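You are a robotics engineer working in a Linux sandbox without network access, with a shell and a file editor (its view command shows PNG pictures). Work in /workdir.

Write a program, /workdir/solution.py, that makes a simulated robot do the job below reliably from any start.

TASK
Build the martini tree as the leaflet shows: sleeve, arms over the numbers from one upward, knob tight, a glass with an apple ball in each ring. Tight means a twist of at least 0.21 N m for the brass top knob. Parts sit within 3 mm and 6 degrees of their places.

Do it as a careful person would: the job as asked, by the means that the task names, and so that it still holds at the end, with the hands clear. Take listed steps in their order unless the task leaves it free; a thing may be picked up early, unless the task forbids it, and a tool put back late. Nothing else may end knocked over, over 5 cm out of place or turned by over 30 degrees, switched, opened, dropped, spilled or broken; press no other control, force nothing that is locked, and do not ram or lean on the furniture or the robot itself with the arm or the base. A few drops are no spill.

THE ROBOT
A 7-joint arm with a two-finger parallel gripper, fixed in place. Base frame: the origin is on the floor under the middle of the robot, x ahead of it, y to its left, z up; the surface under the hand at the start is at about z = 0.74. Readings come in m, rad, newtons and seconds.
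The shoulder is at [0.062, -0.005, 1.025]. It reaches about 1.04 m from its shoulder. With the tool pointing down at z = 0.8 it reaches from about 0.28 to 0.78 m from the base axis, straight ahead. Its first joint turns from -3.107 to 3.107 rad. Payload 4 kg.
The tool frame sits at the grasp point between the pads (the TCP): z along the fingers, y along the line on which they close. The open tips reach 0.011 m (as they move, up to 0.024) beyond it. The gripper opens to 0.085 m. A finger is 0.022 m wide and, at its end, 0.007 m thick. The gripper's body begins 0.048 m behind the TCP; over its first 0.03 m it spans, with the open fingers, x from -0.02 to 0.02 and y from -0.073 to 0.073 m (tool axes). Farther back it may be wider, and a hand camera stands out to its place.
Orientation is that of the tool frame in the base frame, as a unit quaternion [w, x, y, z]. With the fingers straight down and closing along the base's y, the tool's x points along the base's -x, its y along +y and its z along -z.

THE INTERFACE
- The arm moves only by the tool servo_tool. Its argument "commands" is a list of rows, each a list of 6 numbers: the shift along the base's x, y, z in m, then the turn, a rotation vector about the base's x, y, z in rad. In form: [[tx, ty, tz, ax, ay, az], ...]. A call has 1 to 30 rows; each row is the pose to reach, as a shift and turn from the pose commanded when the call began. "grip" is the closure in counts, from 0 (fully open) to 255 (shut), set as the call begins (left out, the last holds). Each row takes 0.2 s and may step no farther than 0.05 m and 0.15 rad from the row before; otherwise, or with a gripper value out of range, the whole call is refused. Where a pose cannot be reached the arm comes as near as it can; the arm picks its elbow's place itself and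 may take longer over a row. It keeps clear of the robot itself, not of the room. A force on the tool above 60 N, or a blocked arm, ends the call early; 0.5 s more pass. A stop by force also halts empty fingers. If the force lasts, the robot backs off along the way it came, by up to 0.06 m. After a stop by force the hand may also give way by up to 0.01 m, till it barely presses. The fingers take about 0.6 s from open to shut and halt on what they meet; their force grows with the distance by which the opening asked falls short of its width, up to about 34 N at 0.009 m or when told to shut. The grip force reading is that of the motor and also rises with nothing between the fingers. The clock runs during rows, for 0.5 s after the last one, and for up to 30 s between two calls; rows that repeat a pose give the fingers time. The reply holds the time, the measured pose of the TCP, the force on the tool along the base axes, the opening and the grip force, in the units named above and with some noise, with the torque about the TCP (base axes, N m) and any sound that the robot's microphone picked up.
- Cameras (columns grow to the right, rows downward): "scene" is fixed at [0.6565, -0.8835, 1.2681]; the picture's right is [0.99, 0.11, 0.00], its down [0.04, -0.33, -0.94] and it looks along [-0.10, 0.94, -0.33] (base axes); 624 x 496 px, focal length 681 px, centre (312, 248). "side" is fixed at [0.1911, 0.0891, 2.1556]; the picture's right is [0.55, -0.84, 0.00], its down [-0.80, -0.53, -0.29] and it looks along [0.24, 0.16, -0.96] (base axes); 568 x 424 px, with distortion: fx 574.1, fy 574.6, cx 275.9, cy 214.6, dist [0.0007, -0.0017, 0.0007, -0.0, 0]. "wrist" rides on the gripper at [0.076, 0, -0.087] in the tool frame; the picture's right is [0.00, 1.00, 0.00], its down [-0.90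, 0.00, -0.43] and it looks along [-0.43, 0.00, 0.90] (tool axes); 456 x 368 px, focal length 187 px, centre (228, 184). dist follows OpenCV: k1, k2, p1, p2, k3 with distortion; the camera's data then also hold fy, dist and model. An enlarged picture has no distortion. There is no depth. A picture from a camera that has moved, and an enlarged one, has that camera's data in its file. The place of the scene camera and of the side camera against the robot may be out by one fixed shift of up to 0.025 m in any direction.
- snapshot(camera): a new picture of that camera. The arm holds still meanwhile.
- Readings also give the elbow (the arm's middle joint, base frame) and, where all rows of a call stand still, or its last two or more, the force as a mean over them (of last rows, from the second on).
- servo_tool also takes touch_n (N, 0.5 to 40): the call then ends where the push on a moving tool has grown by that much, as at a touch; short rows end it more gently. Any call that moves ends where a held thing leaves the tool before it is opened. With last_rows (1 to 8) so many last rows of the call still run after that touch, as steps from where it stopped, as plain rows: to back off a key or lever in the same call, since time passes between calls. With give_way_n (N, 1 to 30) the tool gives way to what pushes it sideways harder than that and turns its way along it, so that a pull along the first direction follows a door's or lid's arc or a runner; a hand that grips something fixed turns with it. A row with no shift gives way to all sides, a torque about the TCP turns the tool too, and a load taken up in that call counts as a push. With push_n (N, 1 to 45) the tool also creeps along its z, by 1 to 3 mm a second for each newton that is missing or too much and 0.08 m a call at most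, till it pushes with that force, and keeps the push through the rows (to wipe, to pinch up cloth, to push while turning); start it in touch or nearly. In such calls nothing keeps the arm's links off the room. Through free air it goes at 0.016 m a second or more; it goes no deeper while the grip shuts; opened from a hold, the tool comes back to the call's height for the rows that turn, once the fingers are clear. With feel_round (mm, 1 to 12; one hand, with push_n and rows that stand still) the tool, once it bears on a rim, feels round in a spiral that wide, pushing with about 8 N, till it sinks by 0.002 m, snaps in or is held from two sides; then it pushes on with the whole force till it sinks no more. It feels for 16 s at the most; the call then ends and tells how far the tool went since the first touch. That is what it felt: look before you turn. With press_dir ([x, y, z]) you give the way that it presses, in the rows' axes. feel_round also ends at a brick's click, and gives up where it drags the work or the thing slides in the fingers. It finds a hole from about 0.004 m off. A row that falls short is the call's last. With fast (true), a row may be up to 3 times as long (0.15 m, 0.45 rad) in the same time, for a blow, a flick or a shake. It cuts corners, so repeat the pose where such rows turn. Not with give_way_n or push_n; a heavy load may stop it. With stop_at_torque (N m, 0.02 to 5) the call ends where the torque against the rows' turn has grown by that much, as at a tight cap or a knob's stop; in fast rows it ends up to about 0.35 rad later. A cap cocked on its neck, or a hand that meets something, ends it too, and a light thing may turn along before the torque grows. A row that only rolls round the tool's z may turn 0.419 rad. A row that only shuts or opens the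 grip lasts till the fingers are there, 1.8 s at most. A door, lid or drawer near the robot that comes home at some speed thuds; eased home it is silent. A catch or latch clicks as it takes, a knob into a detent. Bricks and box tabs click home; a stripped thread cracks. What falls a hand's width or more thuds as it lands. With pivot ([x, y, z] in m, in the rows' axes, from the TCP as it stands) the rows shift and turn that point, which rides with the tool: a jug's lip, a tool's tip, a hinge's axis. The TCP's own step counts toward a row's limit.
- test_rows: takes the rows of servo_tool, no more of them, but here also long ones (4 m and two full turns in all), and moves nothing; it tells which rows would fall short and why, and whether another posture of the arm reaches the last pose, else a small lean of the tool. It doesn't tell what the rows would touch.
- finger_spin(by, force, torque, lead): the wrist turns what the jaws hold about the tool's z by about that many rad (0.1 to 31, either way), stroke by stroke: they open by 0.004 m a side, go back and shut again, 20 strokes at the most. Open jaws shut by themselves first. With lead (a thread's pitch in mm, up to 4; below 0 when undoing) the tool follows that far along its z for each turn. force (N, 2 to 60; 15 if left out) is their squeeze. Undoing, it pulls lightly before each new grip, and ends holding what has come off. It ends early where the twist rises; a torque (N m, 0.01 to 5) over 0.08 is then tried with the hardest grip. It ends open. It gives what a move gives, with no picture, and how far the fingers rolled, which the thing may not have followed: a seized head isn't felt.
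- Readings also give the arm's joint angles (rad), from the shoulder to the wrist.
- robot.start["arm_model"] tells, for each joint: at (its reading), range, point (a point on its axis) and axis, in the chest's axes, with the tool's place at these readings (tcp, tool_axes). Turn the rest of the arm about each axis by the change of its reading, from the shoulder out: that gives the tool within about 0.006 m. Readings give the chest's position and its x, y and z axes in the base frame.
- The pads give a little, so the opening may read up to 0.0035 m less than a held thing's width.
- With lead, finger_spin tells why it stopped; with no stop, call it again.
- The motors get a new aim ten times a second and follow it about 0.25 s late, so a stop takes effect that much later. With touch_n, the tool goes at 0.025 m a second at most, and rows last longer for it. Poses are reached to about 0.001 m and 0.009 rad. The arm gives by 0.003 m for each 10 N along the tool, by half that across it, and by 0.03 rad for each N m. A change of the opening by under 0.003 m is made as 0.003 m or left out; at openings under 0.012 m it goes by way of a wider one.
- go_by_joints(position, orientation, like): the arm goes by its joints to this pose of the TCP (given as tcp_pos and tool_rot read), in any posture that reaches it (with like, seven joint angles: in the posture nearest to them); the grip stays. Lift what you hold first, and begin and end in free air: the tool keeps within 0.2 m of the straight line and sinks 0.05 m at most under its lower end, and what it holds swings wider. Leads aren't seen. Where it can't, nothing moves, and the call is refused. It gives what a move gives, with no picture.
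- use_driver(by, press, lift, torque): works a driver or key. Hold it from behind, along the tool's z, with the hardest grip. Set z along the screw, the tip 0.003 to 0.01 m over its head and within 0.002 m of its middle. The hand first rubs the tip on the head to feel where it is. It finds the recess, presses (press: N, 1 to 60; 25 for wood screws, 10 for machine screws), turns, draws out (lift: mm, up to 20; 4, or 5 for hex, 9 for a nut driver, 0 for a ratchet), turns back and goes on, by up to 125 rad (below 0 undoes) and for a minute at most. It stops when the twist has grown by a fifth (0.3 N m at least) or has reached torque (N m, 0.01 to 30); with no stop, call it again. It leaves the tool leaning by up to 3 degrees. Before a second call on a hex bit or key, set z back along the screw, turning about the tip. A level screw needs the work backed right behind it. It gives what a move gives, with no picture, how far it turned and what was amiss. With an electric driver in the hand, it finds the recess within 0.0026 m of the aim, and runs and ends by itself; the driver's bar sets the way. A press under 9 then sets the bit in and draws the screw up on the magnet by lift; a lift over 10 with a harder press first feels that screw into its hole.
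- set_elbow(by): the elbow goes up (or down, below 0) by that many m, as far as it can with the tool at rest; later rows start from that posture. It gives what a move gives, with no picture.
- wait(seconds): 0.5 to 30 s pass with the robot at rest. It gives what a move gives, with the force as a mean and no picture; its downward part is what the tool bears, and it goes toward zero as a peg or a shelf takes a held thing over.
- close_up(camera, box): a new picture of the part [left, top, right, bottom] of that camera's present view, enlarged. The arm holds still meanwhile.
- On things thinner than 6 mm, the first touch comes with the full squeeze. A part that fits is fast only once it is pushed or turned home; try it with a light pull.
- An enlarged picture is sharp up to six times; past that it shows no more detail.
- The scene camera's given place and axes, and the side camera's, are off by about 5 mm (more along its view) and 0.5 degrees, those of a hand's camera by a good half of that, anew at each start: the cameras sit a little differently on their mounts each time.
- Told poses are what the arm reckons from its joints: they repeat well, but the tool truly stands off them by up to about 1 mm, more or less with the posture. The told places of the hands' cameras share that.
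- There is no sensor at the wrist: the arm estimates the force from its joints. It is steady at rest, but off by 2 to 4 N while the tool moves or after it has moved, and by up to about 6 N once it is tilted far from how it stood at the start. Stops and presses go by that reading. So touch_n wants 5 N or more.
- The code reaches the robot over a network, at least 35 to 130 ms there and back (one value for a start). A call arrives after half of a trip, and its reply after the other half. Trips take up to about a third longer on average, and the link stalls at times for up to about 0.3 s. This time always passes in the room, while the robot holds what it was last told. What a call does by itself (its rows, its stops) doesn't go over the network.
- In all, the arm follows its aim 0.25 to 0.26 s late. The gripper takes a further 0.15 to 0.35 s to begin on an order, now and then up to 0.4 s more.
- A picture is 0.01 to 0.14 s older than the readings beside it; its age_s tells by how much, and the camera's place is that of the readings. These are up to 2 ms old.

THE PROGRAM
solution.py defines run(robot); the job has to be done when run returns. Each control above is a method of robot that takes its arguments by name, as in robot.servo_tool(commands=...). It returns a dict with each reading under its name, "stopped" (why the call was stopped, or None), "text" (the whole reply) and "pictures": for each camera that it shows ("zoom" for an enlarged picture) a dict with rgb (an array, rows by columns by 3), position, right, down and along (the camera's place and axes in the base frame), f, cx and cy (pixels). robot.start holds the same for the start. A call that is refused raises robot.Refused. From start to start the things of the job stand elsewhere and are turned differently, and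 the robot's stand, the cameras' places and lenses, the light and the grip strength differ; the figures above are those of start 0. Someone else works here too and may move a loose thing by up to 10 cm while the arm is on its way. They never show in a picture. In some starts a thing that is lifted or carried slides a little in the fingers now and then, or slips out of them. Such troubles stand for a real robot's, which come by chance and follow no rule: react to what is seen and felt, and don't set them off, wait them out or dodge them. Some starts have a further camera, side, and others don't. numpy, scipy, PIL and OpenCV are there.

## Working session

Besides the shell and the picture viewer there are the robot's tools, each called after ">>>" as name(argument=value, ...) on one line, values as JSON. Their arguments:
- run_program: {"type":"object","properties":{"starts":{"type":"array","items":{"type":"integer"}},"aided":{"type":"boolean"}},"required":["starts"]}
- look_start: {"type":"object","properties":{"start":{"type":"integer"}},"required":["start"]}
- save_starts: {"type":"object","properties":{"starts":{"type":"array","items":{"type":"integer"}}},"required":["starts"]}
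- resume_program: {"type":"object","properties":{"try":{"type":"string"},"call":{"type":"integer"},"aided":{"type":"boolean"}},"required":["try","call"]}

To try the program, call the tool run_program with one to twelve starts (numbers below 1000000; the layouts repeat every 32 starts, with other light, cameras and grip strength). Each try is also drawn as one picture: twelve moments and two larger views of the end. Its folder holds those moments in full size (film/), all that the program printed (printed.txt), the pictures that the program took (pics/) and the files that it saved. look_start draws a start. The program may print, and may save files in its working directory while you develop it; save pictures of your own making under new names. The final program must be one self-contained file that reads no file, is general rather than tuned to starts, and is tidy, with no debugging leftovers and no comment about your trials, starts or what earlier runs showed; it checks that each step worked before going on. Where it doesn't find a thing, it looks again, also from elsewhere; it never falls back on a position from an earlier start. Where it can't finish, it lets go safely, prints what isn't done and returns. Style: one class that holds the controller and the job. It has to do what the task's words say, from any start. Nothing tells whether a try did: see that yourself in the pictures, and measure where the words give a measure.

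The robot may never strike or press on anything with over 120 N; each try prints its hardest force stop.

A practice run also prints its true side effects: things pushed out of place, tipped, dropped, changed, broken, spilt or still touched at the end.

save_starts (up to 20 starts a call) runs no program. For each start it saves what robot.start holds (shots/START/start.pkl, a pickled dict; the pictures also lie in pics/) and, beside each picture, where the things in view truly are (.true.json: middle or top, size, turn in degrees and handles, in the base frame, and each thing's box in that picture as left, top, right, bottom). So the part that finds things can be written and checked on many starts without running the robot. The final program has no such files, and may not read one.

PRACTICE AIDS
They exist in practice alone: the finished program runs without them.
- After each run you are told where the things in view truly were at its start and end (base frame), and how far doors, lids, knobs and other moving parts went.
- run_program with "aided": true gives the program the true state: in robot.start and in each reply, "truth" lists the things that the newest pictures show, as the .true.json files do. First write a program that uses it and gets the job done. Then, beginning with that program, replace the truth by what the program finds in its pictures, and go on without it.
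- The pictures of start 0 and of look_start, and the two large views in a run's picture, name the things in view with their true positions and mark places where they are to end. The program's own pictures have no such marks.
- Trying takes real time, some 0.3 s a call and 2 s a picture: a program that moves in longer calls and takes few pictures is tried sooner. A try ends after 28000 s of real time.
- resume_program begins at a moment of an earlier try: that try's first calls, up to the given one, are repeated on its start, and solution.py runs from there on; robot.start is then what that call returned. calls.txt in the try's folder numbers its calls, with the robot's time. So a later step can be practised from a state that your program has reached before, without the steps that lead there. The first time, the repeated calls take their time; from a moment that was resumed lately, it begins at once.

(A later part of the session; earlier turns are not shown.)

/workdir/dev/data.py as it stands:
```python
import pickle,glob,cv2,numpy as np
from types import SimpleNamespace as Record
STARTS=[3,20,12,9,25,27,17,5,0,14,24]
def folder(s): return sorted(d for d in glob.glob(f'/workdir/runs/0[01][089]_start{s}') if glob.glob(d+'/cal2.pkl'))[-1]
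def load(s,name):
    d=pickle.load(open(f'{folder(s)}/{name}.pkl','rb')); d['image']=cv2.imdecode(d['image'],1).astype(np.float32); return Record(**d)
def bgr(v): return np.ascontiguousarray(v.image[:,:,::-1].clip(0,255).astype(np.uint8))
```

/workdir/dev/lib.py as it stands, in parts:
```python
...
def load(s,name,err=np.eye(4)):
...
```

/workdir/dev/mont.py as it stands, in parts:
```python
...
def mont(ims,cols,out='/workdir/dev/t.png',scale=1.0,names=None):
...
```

```bash
cd /workdir; cat dev/p7_job.py dev/dbg.py dev/make.py dev/see.py; cat runs/010_start0/calls.txt | cut -c1-200 | tail -70
```

```text
    # ----------------------------------------------------------------------------------- handling

    def pick(self, plan):
        """Takes up a loose part, looking at it on the way down, and sees how it lies in the hand."""
        thing, target = plan.thing, plan.path[-1]
        self.travel(plan.path[0], plan.joints[0])
        self.set_opening(plan.width + SLACK[thing.kind])
        self.check_around(thing)
        for height in (0.025, 0):
            before = thing.pose
            if not self.measure(thing, [self.close_up(surface(thing))], (0.002, 0.002, 0.0007), 0.03):
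                raise Mishap(f"the {thing.kind} is not where it was")
            pinch = carry(inv(before) @ target, fingertip(plan.width) * UP)[2] * UP
            target = shifted(target, carry(thing.pose, pinch) - carry(before, pinch),
                             np.cross(before[:3, 2], thing.pose[:3, 2]), carry(before, pinch))
            if self.slide(drawn_off(target, height), **({} if height else {"touch_n": 8})):
                raise Mishap(f"the hand met something on its way to the {thing.kind}")
        self.settle(target)
        self.set_opening(plan.width - SQUEEZE[thing.kind])
        thing.grip, thing.width = in_hand(thing.kind, inv(self.tool) @ thing.pose), plan.width
        self.loose = [other for other in self.loose if other is not thing]
        self.held = thing
        if abs(self.opening + 0.0015 - plan.width) > 0.004:
            self.let_go(drawn_off(self.tool, 0.06))
            raise Mishap(f"the fingers did not close on the {thing.kind}")
        if self.slide(drawn_off(self.tool, 0.08), step=0.012):
            raise Mishap(f"lifting the {thing.kind} was stopped")
        self.look_at_hand(turns=6 if thing.kind == "sleeve" else 1)

    def check_around(self, thing):
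        """Makes sure that what stood round a part is still in its place."""
        near = [other for other in self.loose if other is not thing and norm(middle(other) - middle(thing)) < 0.12]
        view = self.close_up(np.vstack([surface(other) for other in near + [thing]]))
        for other in near:
            if in_sight(view, surface(other)[::8]).mean() > 0.9:
                self.measure(Record(**vars(other)), [view])

    def look_at_hand(self, view=None, turns=1):
        """Measures how the held part lies in the hand."""
        thing = self.held
        view = view or self.close_up(carry(self.tool @ thing.grip, cloud(thing.kind)), 0.006)
        tries = []
        for angle in np.arange(turns) * 72 * DEG / turns:
            thing.pose = self.tool @ thing.grip @ turn("z", angle)
            if self.measure(thing, [view], 0.002, 0.08):
                tries.append((thing.score, thing.pose))
        if not tries:
            raise Mishap(f"the {thing.kind} is not in the hand as it was")
        thing.score, thing.pose = max(tries, key=lambda tried: tried[0])
        thing.grip = in_hand(thing.kind, inv(self.tool) @ thing.pose)

    def look_at_base(self, *views):
        if not self.measure(self.base, views, (0.002, 0.002, 0.0007), (0.002, 0.002, 0.02)):
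            raise Mishap("the base is not where it was")

    def let_go(self, retreat):
        thing, self.held = self.held, None
        thing.pose = self.tool @ thing.grip
        self.set_opening(thing.width + SLACK[thing.kind])
        self.slide(retreat, step=0.012)
        return thing

    def lower(self, seat, height, force=6):
        """Lowers the held part to a height over its seat; tells how far over the seat it has come to stand."""
        self.slide(lifted(self.base.pose @ seat, height) @ inv(self.held.grip), step=0.01, touch_n=force)
        return (self.tool @ self.held.grip - self.base.pose @ seat)[2, 3]

    def stack(self, plan):
        """Guides the held sleeve or arm down the rod."""
        seat = plan.seat
        bottom = carry(seat, cloud(self.held.kind))[:, 2].min()
        self.look_at_hand()
        self.look_at_base(self.close_up(surface(self.base)))
        for height in (0.012, 0.004):
            self.settle(lifted(self.base.pose @ seat, ROD_TOP - bottom + height) @ inv(self.held.grip))
            top = carry(self.base.pose, np.array([SHOULDER - 0.02, ROD_TOP + 0.035])[:, None] * UP)
            view = self.close_up(top, 0.02)
            self.look_at_hand(view)
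            self.look_at_base(view)
        self.settle(lifted(self.base.pose @ seat, SHOULDER - bottom + 0.004) @ inv(self.held.grip))
        if self.lower(seat, SHOULDER - bottom - 0.012) > SHOULDER - bottom - 0.005:
            raise Mishap("stuck at the shoulder")
        if self.lower(seat, -0.001, 10) > 0.002:
            raise Mishap("stuck on the rod")
        return self.let_go(self.tool @ pose(-0.07 * UP))

    def mount(self, kind, number):
        while True:
            if not self.held:
                self.pick(self.choose(kind, number))
            held = self.held
            plans = (self.plan_placing(held, held.grip, held.width, goal, self.joints) for goal in self.goals(kind, number))
            plan = next(filter(None, plans), None)
            if plan is None:
                raise Mishap(f"found no place for the {kind}")
            self.travel(plan.path[0], plan.joints[0])
            if plan.goal.on_tree:
                thing = {"sleeve": self.stack, "arm": self.stack}[kind](plan)
                thing.seat, thing.number = plan.seat, number
                self.mounted.append(thing)
                self.tree()
                self.measure(thing, [self.close_up(surface(thing))])
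                return
            self.look_at_hand()
            self.lower(plan.seat, -0.001)
            self.loose.append(self.let_go(self.tool @ pose(-0.07 * UP)))

    def steps(self):
        yield "the base", self.find_base
        yield "the survey", self.survey
        for kind in ("sleeve", "arm"):
            for number in range(KIT[kind]):
                yield f"{kind} {number + 1}", partial(self.mount, kind, number)

    def build(self):
        for name, step in self.steps():
            step()


def run(robot):
    MartiniTreeBuilder(robot).build()


# ======================================================================================== DEBUG ONLY
import os, pickle, time, traceback, json
np.set_printoptions(precision=1, suppress=True, linewidth=200)


class Proxy:
    def __init__(self, robot, count):
        self._r, self.n, self.start, self.Refused, self.log = robot, count, robot.start, robot.Refused, None

    def __getattr__(self, name):
        def call(**k):
            self.n += 1
            try:
                r = getattr(self._r, name)(**k)
            except self.Refused as e:
                self.log(f'  {name} REFUSED {str(e)[:200]}'); raise
            if name not in ('close_up', 'snapshot', 'wait'):
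                extra = {a: b for a, b in k.items() if a not in ('commands', 'position', 'orientation', 'like')}
                last = np.array(k['commands'][-1]) * 1000 if 'commands' in k else ''
                self.log(f"  {name} {last} {extra} -> p{np.array(r['tcp_pos']) * 1000} F{np.array(r['ft_force'])} T{np.array(r['torque']) * 100} w{r['gripper_width'] * 1000:.1f}/{r['grip_force']:.0f}"
                         + (f" STOP {r['stopped']}" if r['stopped'] else ''))
                told = [l for l in r['text'].splitlines() if l.strip() and l.split(':')[0].strip() not in
                        ('clock', 'tcp_pos', 'tool_rot', 'ft_force', 'torque', 'gripper_width', 'grip_force', 'joint angles', 'elbow', 'chest position', 'chest axes', 'mean force')]
                if told: self.log('     TEXT ' + ' | '.join(told)[:500])
            return r
        return call


class Debug(MartiniTreeBuilder):
    SKIP = ('robot', 'file', 't0')

    def __init__(self, robot, resume=None):
        self.file, self.t0, self.shots, self.done = open('log.txt', 'w'), time.time(), 0, 0
        proxy = Proxy(robot, 0); proxy.log = self.log
        if resume:
            state = pickle.load(open(resume, 'rb')); proxy.n = state.pop('calls'); vars(self).update(state)
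            self.robot = proxy; self.read(robot.start)
        else:
            super().__init__(proxy)

    def log(self, text):
        self.file.write(f"{self.robot.n:4d} {self.reply['clock']:6.1f} {text}\n"); self.file.flush()

    def checkpoint(self, name=''):
        state = {k: v for k, v in vars(self).items() if k not in self.SKIP}; state['calls'] = self.robot.n
        state['lens'] = {**self.lens, 'rgb': np.zeros((368, 456, 0))}; state['reply'] = {k: v for k, v in self.reply.items() if k != 'pictures'}
        pickle.dump(state, open(f'ck{self.robot.n}.pkl', 'wb')); self.log(f'CHECKPOINT ck{self.robot.n} {name} real {time.time() - self.t0:.0f} cpu {time.process_time():.0f}')

    def dump(self, view, name, **more):
        d = {k: v for k, v in vars(view).items() if k not in ('edges', 'planes')}
        d['image'] = cv2.imencode('.jpg', view.image.clip(0, 255).astype(np.uint8), [cv2.IMWRITE_JPEG_QUALITY, 97, cv2.IMWRITE_JPEG_SAMPLING_FACTOR, cv2.IMWRITE_JPEG_SAMPLING_FACTOR_444])[1]
        pickle.dump({**d, **more}, open(name + '.pkl', 'wb'))

    def measure(self, thing, views, *a, **k):
        before = thing.pose.copy()
        ok = super().measure(thing, views, *a, **k)
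        self.shots += 1
        d = difference(before, thing.pose)
        self.log(f"SEE {self.shots} {thing.kind}{'(held)' if thing is self.held else ''} {thing.score:.2f} {'' if ok else 'NOT THERE'} d{(carry(thing.pose, MIDDLE[thing.kind] if thing.kind != 'arm' else (0, 0, 0)) - carry(before, MIDDLE[thing.kind] if thing.kind != 'arm' else (0, 0, 0))) * 1000} r{d[3:] / DEG} at{thing.pose[:3, 3] * 1000} tilt {np.degrees(np.arccos(min(1, thing.pose[2, 2]))):.1f}")
        others = [(o.kind, o.pose) for o in self.tree() + self.loose + [self.held] if o and o is not thing]
        self.dump(views[-1], f'see{self.shots:03d}', kind=thing.kind, before=before, after=thing.pose, score=thing.score, others=others, args=(a, k))
        return ok

    def take_stock(self, views):
        for i, v in enumerate(views): self.dump(v, f'surv{self.robot.n}_{i}')
        super().take_stock(views)
        self.log('STOCK ' + ' '.join(f'{t.kind[0]}{t.score:.2f}{(middle(t) * 1000).round()}<{np.degrees(np.arccos(min(1, t.pose[2, 2]))):.0f}' for t in self.loose))

    def study_base(self, frame):
        ok = super().study_base(frame)
        self.log(f'CALIBRATED {ok} {difference(np.eye(4), self.mount_error) * 1000} base {self.base.pose[:3, 3] * 1000 if ok else 0}')
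        return ok

    def pick(self, plan):
        g = inv(plan.path[-1]) @ plan.thing.pose
        self.log(f"PICK {plan.thing.kind} at {middle(plan.thing) * 1000} cost {plan.cost:.1f} lean {np.degrees(np.arctan2(g[0, 2], -g[2, 2])):.0f} {'' if plan.placing.goal.on_tree else 'to park'}")
        super().pick(plan); self.checkpoint('picked')

    def steps(self):
        for i, (name, step) in enumerate(super().steps()):
            if i >= self.done:
                self.log(f'STEP {name}')
                yield name, step
                self.done = i + 1; self.checkpoint(name)
                if name == CONFIG.get('until'): return


def run(robot):
    builder = Debug(robot, CONFIG.get('resume'))
    try:
        exec(CONFIG.get('code', 'builder.build()'), globals() | {'builder': builder, 'b': builder})
    except Exception:
        builder.log(traceback.format_exc()); print(traceback.format_exc()[-300:])
    print(f'real {time.time() - builder.t0:.0f} cpu {time.process_time():.0f} calls {builder.robot.n}')
#!/usr/bin/env python3
# make.py final | make.py [until=NAME] [resume=runs/X/ckN.pkl] [code=FILE]
import sys,glob,os
src=''.join(open(f).read() for f in sorted(glob.glob('/workdir/dev/p[0-9]_*.py')))
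if sys.argv[1:]!=['final']:
    cfg=dict(a.split('=',1) for a in sys.argv[1:])
    if 'resume' in cfg: cfg['resume']=os.path.abspath(os.path.join('/workdir',cfg['resume']))
    if 'code' in cfg: cfg['code']=open(cfg['code']).read()
    src+=open('/workdir/dev/dbg.py').read()+f'\nCONFIG = {cfg!r}\n'
compile(src,'solution.py','exec'); open('/workdir/solution.py','w').write(src)
#!/usr/bin/env python3
# see.py RUN n n n ... : montage of measure overlays (red: fitted)
exec(open('/workdir/dev/lib.py').read())
import pickle
def seen(run,n):
    d=pickle.load(open(glob.glob(f'/workdir/runs/{run}*/'+(f'see{int(n):03d}' if str(n).isdigit() else n)+'.pkl')[0],'rb')); d['image']=cv2.imdecode(d['image'],1).astype(np.float32); v=Record(**d); v.edges,v.noise=edge_field(v.image); v.planes=None
    v.others=[Record(kind=k,pose=p) for k,p in getattr(v,'others',[])]; return v
def overlay(v,frame=None,scale=1.0,kind=None,label=''):
    im=cv2.resize(bgr(v),None,fx=scale,fy=scale,interpolation=cv2.INTER_CUBIC); frame=v.after if frame is None else frame
    e=visible_outline(v,kind or v.kind,frame,v.others)
    for u in project(v,carry(frame,e[:,:3])): cv2.circle(im,(int(((u[0]+.5)*scale-.5)*8),int(((u[1]+.5)*scale-.5)*8)),8,(0,0,255),-1,cv2.LINE_AA,3)
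    cv2.putText(im,label,(4,16),0,0.5,(255,0,0),1); return im
if __name__=='__main__':
    run=sys.argv[1]; ns=[]
    for a in sys.argv[2:]: ns+=list(range(int(a.split('-')[0]),int(a.split('-')[-1])+1))
    cols=4 if len(ns)>6 else 3 if len(ns)>2 else 2; sc={4:1.0,3:1.35,2:2.0}[cols]
    mont([overlay(v,scale=sc,label=f'{n} {v.kind} {v.score:.2f}') for n in ns for v in [seen(run,n)]],cols)
20 36.1 s wait
21 36.1 s close_up
22 36.2 s close_up
23 36.3 s close_up
24 40.8 s go_by_joints
25 41.9 s wait
26 41.9 s close_up
27 42.0 s close_up
28 42.1 s close_up
29 42.2 s close_up
30 42.3 s close_up
31 42.4 s close_up
32 57.4 s go_by_joints
33 58.4 s wait
34 58.4 s close_up
35 58.5 s close_up
36 58.6 s close_up
37 58.7 s close_up
38 58.8 s close_up
39 58.9 s close_up
40 62.8 s go_by_joints
41 63.8 s wait
42 63.9 s close_up
43 64.0 s close_up
44 64.0 s close_up
45 64.1 s close_up
46 64.2 s close_up
47 64.3 s close_up
48 68.5 s go_by_joints
49 72.7 s go_by_joints
50 73.8 s wait
51 73.8 s close_up
52 73.9 s close_up
53 74.0 s close_up
54 74.1 s close_up
55 74.2 s close_up
56 74.2 s close_up
57 76.8 s go_by_joints
58 77.9 s wait
59 77.9 s close_up
60 78.0 s close_up
61 78.1 s close_up
62 78.2 s close_up
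63 78.2 s close_up
64 78.3 s close_up
65 80.0 s go_by_joints
66 82.0 s go_by_joints
67 83.0 s wait
68 83.1 s close_up
69 83.2 s close_up
70 83.2 s close_up
71 83.3 s close_up
72 83.4 s close_up
73 83.5 s close_up
74 86.0 s go_by_joints
75 87.0 s wait
76 87.1 s close_up
77 87.2 s close_up
78 87.3 s close_up
79 87.4 s close_up
80 87.5 s close_up
81 87.5 s close_up
82 118.6 s go_by_joints
83 124.2 s go_by_joints
84 125.5 s go_by_joints
85 126.5 s wait
86 127.8 s servo_tool
87 127.9 s close_up
88 128.0 s close_up
89 129.2 s servo_tool
```

```bash
cd /workdir; cat dev/lib.py; ls shots/0 shots/0/pics; python - <<'E'
import json
d=json.load(open('/workdir/shots/0/pics/000_scene.true.json'))
print(json.dumps(d)[:1500])
E
tail -30 runs/010_start0/log.txt | cut -c1-330
```

```text
# exec this: loads the program pieces and the dataset helpers
import sys,time,glob,os
sys.path.insert(0,'/workdir/dev')
def source(): return ''.join(open(f).read() for f in sorted(glob.glob('/workdir/dev/p[0-9]_*.py')))
open('/workdir/dev/tree.py','w').write(source())
exec(compile(source(),'/workdir/dev/tree.py','exec'))
import data; from data import STARTS,bgr; from mont import mont; from truths import things as true_things
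np.set_printoptions(precision=3,suppress=True,linewidth=170)
def load(s,name,err=np.eye(4)):
    v=data.load(s,name)
    if name[:4] in('surv','over'):
        im=v.image; H,W=368,456
        for r in range(2):
            for c in range(im.shape[1]//W):
                t=im[r*H:(r+1)*H,c*W:(c+1)*W]
                if c: t*=np.median((im[r*H:(r+1)*H,c*W-1]+1)/(t[:,0]+1))
                elif r: t*=np.median((im[r*H-1,c*W:(c+1)*W]+1)/(t[0]+1))
    v.edges,v.noise=edge_field(v.image); v.planes=None; v.camera=v.told@err
    return v
def true_pose(t):
    k={'martini tree base':'base','long brass sleeve':'sleeve','brass tree arm':'arm','tasting glass':'glass','apple ball':'ball'}[t['name']]
    return k,np.array(t['centre'])
def draw(v,things,scale=1):
    im=cv2.resize(bgr(v),None,fx=scale,fy=scale,interpolation=cv2.INTER_CUBIC)
    for t in things:
        e=visible_outline(v,t.kind,t.pose)
        for u in project(v,carry(t.pose,e[:,:3])): cv2.circle(im,(int(((u[0]+.5)*scale-.5)*8),int(((u[1]+.5)*scale-.5)*8)),6,(0,0,255),-1,cv2.LINE_AA,3)
        if len(e) and hasattr(t,'score'):
            u=project(v,carry(t.pose,MIDDLE[t.kind]))*scale; cv2.putText(im,f'{t.kind[0]}{t.score:.2f}',(int(u[0])+10,int(u[1])-15),0,0.5,(255,0,0),1)
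    return im
shots/0:
pics
start.pkl

shots/0/pics:
000_scene.json
000_scene.png
000_scene.true.json
000_side.json
000_side.png
000_side.true.json
000_wrist.json
000_wrist.png
000_wrist.true.json
{"time_s": 0.0, "things": [{"name": "martini tree base", "centre": [0.484, 0.395, 0.858], "size": [0.15, 0.15, 0.237], "yaw": -18.0, "tilt": 0, "foot_top_z": [0.74, 0.977], "box": [263, 162, 337, 290]}, {"name": "long brass sleeve", "centre": [0.357, 0.507, 0.783], "size": [0.028, 0.028, 0.07], "yaw": -107.0, "tilt": 0, "foot_top_z": [0.748, 0.818], "box": [243, 219, 256, 254]}, {"name": "brass tree arm", "centre": [0.197, 0.457, 0.762], "size": [0.123, 0.048, 0.028], "yaw": 142.0, "tilt": 0, "foot_top_z": [0.748, 0.776], "box": [151, 245, 193, 264]}, {"name": "tasting glass", "centre": [0.725, 0.288, 0.79], "size": [0.056, 0.056, 0.085], "yaw": -49.0, "tilt": 0, "foot_top_z": [0.748, 0.833], "box": [409, 251, 440, 302]}, {"name": "apple ball", "centre": [0.625, 0.02, 0.759], "size": [0.022, 0.022, 0.022], "yaw": 128.0, "tilt": 0, "foot_top_z": [0.748, 0.77], "box": [355, 354, 370, 368]}, {"name": "brass tree arm", "centre": [0.235, 0.506, 0.762], "size": [0.123, 0.048, 0.028], "yaw": 142.0, "tilt": 0, "foot_top_z": [0.748, 0.776], "box": [175, 239, 216, 257]}, {"name": "tasting glass", "centre": [0.662, 0.232, 0.79], "size": [0.056, 0.056, 0.085], "yaw": -49.0, "tilt": 0, "foot_top_z": [0.748, 0.833], "box": [373, 260, 405, 313]}, {"name": "apple ball", "centre": [0.669, 0.098, 0.762], "size": [0.022, 0.022, 0.022], "yaw": 29.0, "tilt": 0, "foot_top_z": [0.751, 0.773], "box": [384, 330, 398, 344]}, {"name": "brass tree arm", "centre": [0.273, 0.555, 0.762], "size": [0.123, 0
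  81   87.0 CHECKPOINT ck81 the survey real 96 cpu 37
  81   87.0 STEP sleeve 1
  81   87.0 PICK sleeve at [358.2 508.6 783.5] cost 0.4 lean 48 
  82   87.0   go_by_joints  {} -> p[ 671.1  134.1 1144.3] F[ 0.3  1.  -1. ] T[ 11. -24. -29.] w85.1/0
  83  118.6   go_by_joints  {} -> p[362.5 498.4 950.2] F[ 0.4  2.4 -1.5] T[ 17. -25.  28.] w85.1/0
  84  124.2   go_by_joints  {} -> p[362.5 498.3 890.4] F[ 1.1  3.2 -1. ] T[-11.  -6.  30.] w85.1/0
  86  126.5   servo_tool [0. 0. 0. 0. 0. 0.] {'grip': 138} -> p[362.5 498.5 890.9] F[ 1.1  3.1 -1. ] T[-10.  -4.  31.] w39.5/0
  86  126.5      TEXT joints allow a turn about the tool's z of: [5.236, -2.618]
  87  127.8 SEE 1 arm 0.84  d[ 0.5  0.8 -0.9] r[-0.1  0.  -0.1] at[350.4 576.6 748.1] tilt 0.1
  88  127.8 SEE 2 sleeve 0.91  d[0.4 0.9 0.4] r[ 0.7  0.2 -0.3] at[358.6 510.  748.9] tilt 0.8
  89  127.8   servo_tool [  0.7   0.5 -55.2  11.1   4.3   0.2] {} -> p[362.7 502.9 858.8] F[-0.7  2.9 -1.2] T[  7. -30.   9.] w39.5/0 STOP stopped in row 4: the arm was blocked (hand on something outside); the commanded pose is now the measured one
  89  127.8      TEXT joints allow a turn about the tool's z of: [5.411, -2.618] | the wrist leant on something, up to 15 N | stops so far: 1 | stopped in row 4: the arm was blocked (hand on something outside); the commanded pose is now the measured one
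  89  129.2 Traceback (most recent call last):
  File "solution.py", line 1499, in run
    exec(CONFIG.get('code', 'builder.build()'), globals() | {'builder': builder, 'b': builder})
    ~~~~^^^^^^^^^^^^^^^^^^^^^^^^^^^^^^^^^^^^^^^^^^^^^^^^^^^^^^^^^^^^^^^^^^^^^^^^^^^^^^^^^^^^^^^
  File "<string>", line 1, in <module>
  File "solution.py", line 1402, in build
    step()
    ~~~~^^
  File "solution.py", line 1375, in mount
    self.pick(self.choose(kind, number))
    ~~~~~~~~~^^^^^^^^^^^^^^^^^^^^^^^^^^^
  File "solution.py", line 1485, in pick
    super().pick(plan); self.checkpoint('picked')
    ~~~~~~~~~~~~^^^^^^
  File "solution.py", line 1302, in pick
    raise Mishap(f"the hand met something on its way to the {thing.kind}")
<run_path>.Mishap: the hand met something on its way to the sleeve
```

```bash
cd /workdir
cat dev/mont.py; python - <<'E'
import json,cv2,numpy as np,sys
sys.path.insert(0,'/workdir/dev')
from mont import mont
ims=[]
for s in range(32):
    d=json.load(open(f'/workdir/shots/{s}/pics/000_scene.true.json')); c=json.load(open(f'/workdir/shots/{s}/pics/000_scene.json'))
    im=cv2.imread(f'/workdir/shots/{s}/pics/000_scene.png')
    b=[t for t in d['things'] if 'base' in t['name']]
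    if not b: print(s,'no base'); continue
    l,t,r,bo=b[0]['box']; cx=(l+r)//2; cy=bo-50
    p=cv2.copyMakeBorder(im,200,200,200,200,cv2.BORDER_CONSTANT)[cy+200-90:cy+200+90,cx+200-100:cx+200+100].copy()
    cv2.putText(p,str(s),(3,14),0,0.5,(0,0,255),1); ims.append(p)
    print(s,np.round(c['position'],2),np.round(c['along'],2),round(c['f']),'dist' in c,b[0]['centre'][:2],im.shape[:2], end=' | ' if s%2==0 else '\n')
mont(ims,8)
E
```

```text
#!/usr/bin/env python3
import sys,cv2,numpy as np,os
def mont(ims,cols,out='/workdir/dev/t.png',scale=1.0,names=None):
    H=max(i.shape[0] for i in ims); W=max(i.shape[1] for i in ims); T=[]
    for k,i in enumerate(ims):
        c=np.zeros((H,W,3),np.uint8); c[:i.shape[0],:i.shape[1]]=i if i.ndim==3 else i[...,None]
        if scale!=1: c=cv2.resize(c,None,fx=scale,fy=scale,interpolation=cv2.INTER_AREA if scale<1 else cv2.INTER_CUBIC)
        if names: cv2.putText(c,str(names[k]),(3,14),0,0.45,(0,0,255),1)
        T.append(c)
    while len(T)%cols: T.append(np.zeros_like(T[0]))
    cv2.imwrite(out,np.vstack([np.hstack(T[i:i+cols]) for i in range(0,len(T),cols)]))
if __name__=='__main__':
    cols=int(sys.argv[1]); sc=float(sys.argv[2]); fs=[f for f in sys.argv[3:] if os.path.exists(f)]
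    mont([cv2.imread(f) for f in fs],cols,scale=sc,names=[os.path.basename(f) for f in fs])
0 [ 0.66 -0.88  1.27] [-0.1   0.94 -0.33] 681 False [0.484, 0.395] (496, 624) | 1 [ 0.12 -0.93  1.27] [ 0.33  0.82 -0.47] 543 False [0.476, -0.147] (496, 624)
2 [ 0.81 -0.63  1.2 ] [-0.24  0.9  -0.37] 591 False [0.487, 0.268] (496, 624) | 3 [ 0.63 -0.57  1.22] [-0.14  0.89 -0.43] 608 False [0.492, 0.282] (496, 624)
4 [-0.1  -0.72  1.19] [ 0.63  0.69 -0.36] 638 False [0.495, -0.014] (496, 624) | 5 [ 0.65 -0.46  1.15] [-0.24  0.91 -0.35] 578 False [0.37, 0.397] (496, 624)
6 [ 0.77 -0.53  1.27] [-0.32  0.84 -0.44] 562 False [0.429, 0.356] (496, 624) | 7 [ 1.12 -0.8   1.39] [-0.47  0.78 -0.42] 681 False [0.481, 0.255] (496, 624)
8 [ 1.01 -0.76  1.32] [-0.41  0.83 -0.37] 681 False [0.493, 0.303] (496, 624) | 9 [ 0.81 -0.45  1.2 ] [-0.39  0.83 -0.38] 590 False [0.429, 0.441] (496, 624)
10 [ 0.94 -0.47  1.09] [-0.54  0.8  -0.26] 560 False [0.533, 0.361] (496, 624) | 11 [ 0.9  -0.48  1.1 ] [-0.43  0.86 -0.29] 592 False [0.57, 0.343] (496, 624)
12 [ 0.58 -0.51  1.19] [-0.12  0.92 -0.38] 590 False [0.427, 0.448] (496, 624) | 13 [ 0.6  -0.87  1.38] [-0.13  0.9  -0.41] 681 False [0.362, 0.417] (496, 624)
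14 [ 0.72 -0.67  1.1 ] [-0.2   0.95 -0.25] 581 False [0.541, 0.234] (496, 624) | 15 [ 0.36 -1.21  1.23] [ 0.04  0.97 -0.22] 681 False [0.391, 0.468] (496, 624)
16 [ 0.33 -0.96  1.23] [ 0.09  0.89 -0.44] 521 False [0.488, -0.044] (496, 624) | 17 [ 0.72 -0.62  1.25] [-0.22  0.87 -0.44] 633 False [0.523, 0.239] (496, 624)
18 [ 0.63 -0.62  1.27] [-0.13  0.89 -0.44] 591 False [0.453, 0.334] (496, 624) | 19 [ 0.48 -0.52  1.2 ] [ 0.01  0.92 -0.39] 574 False [0.466, 0.419] (496, 624)
20 [ 0.55 -0.35  1.25] [-0.22  0.87 -0.43] 605 False [0.319, 0.493] (496, 624) | 21 [-0.01 -1.17  1.38] [ 0.38  0.82 -0.43] 681 False [0.516, -0.051] (496, 624)
22 [ 0.52 -0.49  1.13] [-0.12  0.94 -0.31] 588 False [0.354, 0.446] (496, 624) | 23 [ 1.1  -0.81  1.44] [-0.43  0.78 -0.46] 681 False [0.493, 0.234] (496, 624)
24 [ 0.39 -0.32  1.26] [-0.1   0.88 -0.47] 602 False [0.21, 0.532] (496, 624) | 25 [ 0.86 -0.56  1.25] [-0.34  0.82 -0.46] 564 False [0.552, 0.257] (496, 624)
26 [ 0.6  -0.63  1.07] [-0.12  0.97 -0.22] 604 False [0.494, 0.254] (496, 624) | 27 [ 0.22 -1.05  1.2 ] [ 0.26  0.94 -0.23] 681 False [0.578, 0.254] (496, 624)
28 [ 0.77 -0.52  1.27] [-0.28  0.83 -0.47] 561 False [0.54, 0.311] (496, 624) | 29 [ 0.45 -0.62  1.2 ] [ 0.1   0.92 -0.37] 541 False [0.581, 0.279] (496, 624)
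30 [-0.12 -1.36  1.32] [ 0.46  0.81 -0.35] 681 False [0.546, -0.182] (496, 624) | 31 [ 0.64 -0.6   1.21] [-0.11  0.91 -0.4 ] 615 False [0.513, 0.307] (496, 624)
```

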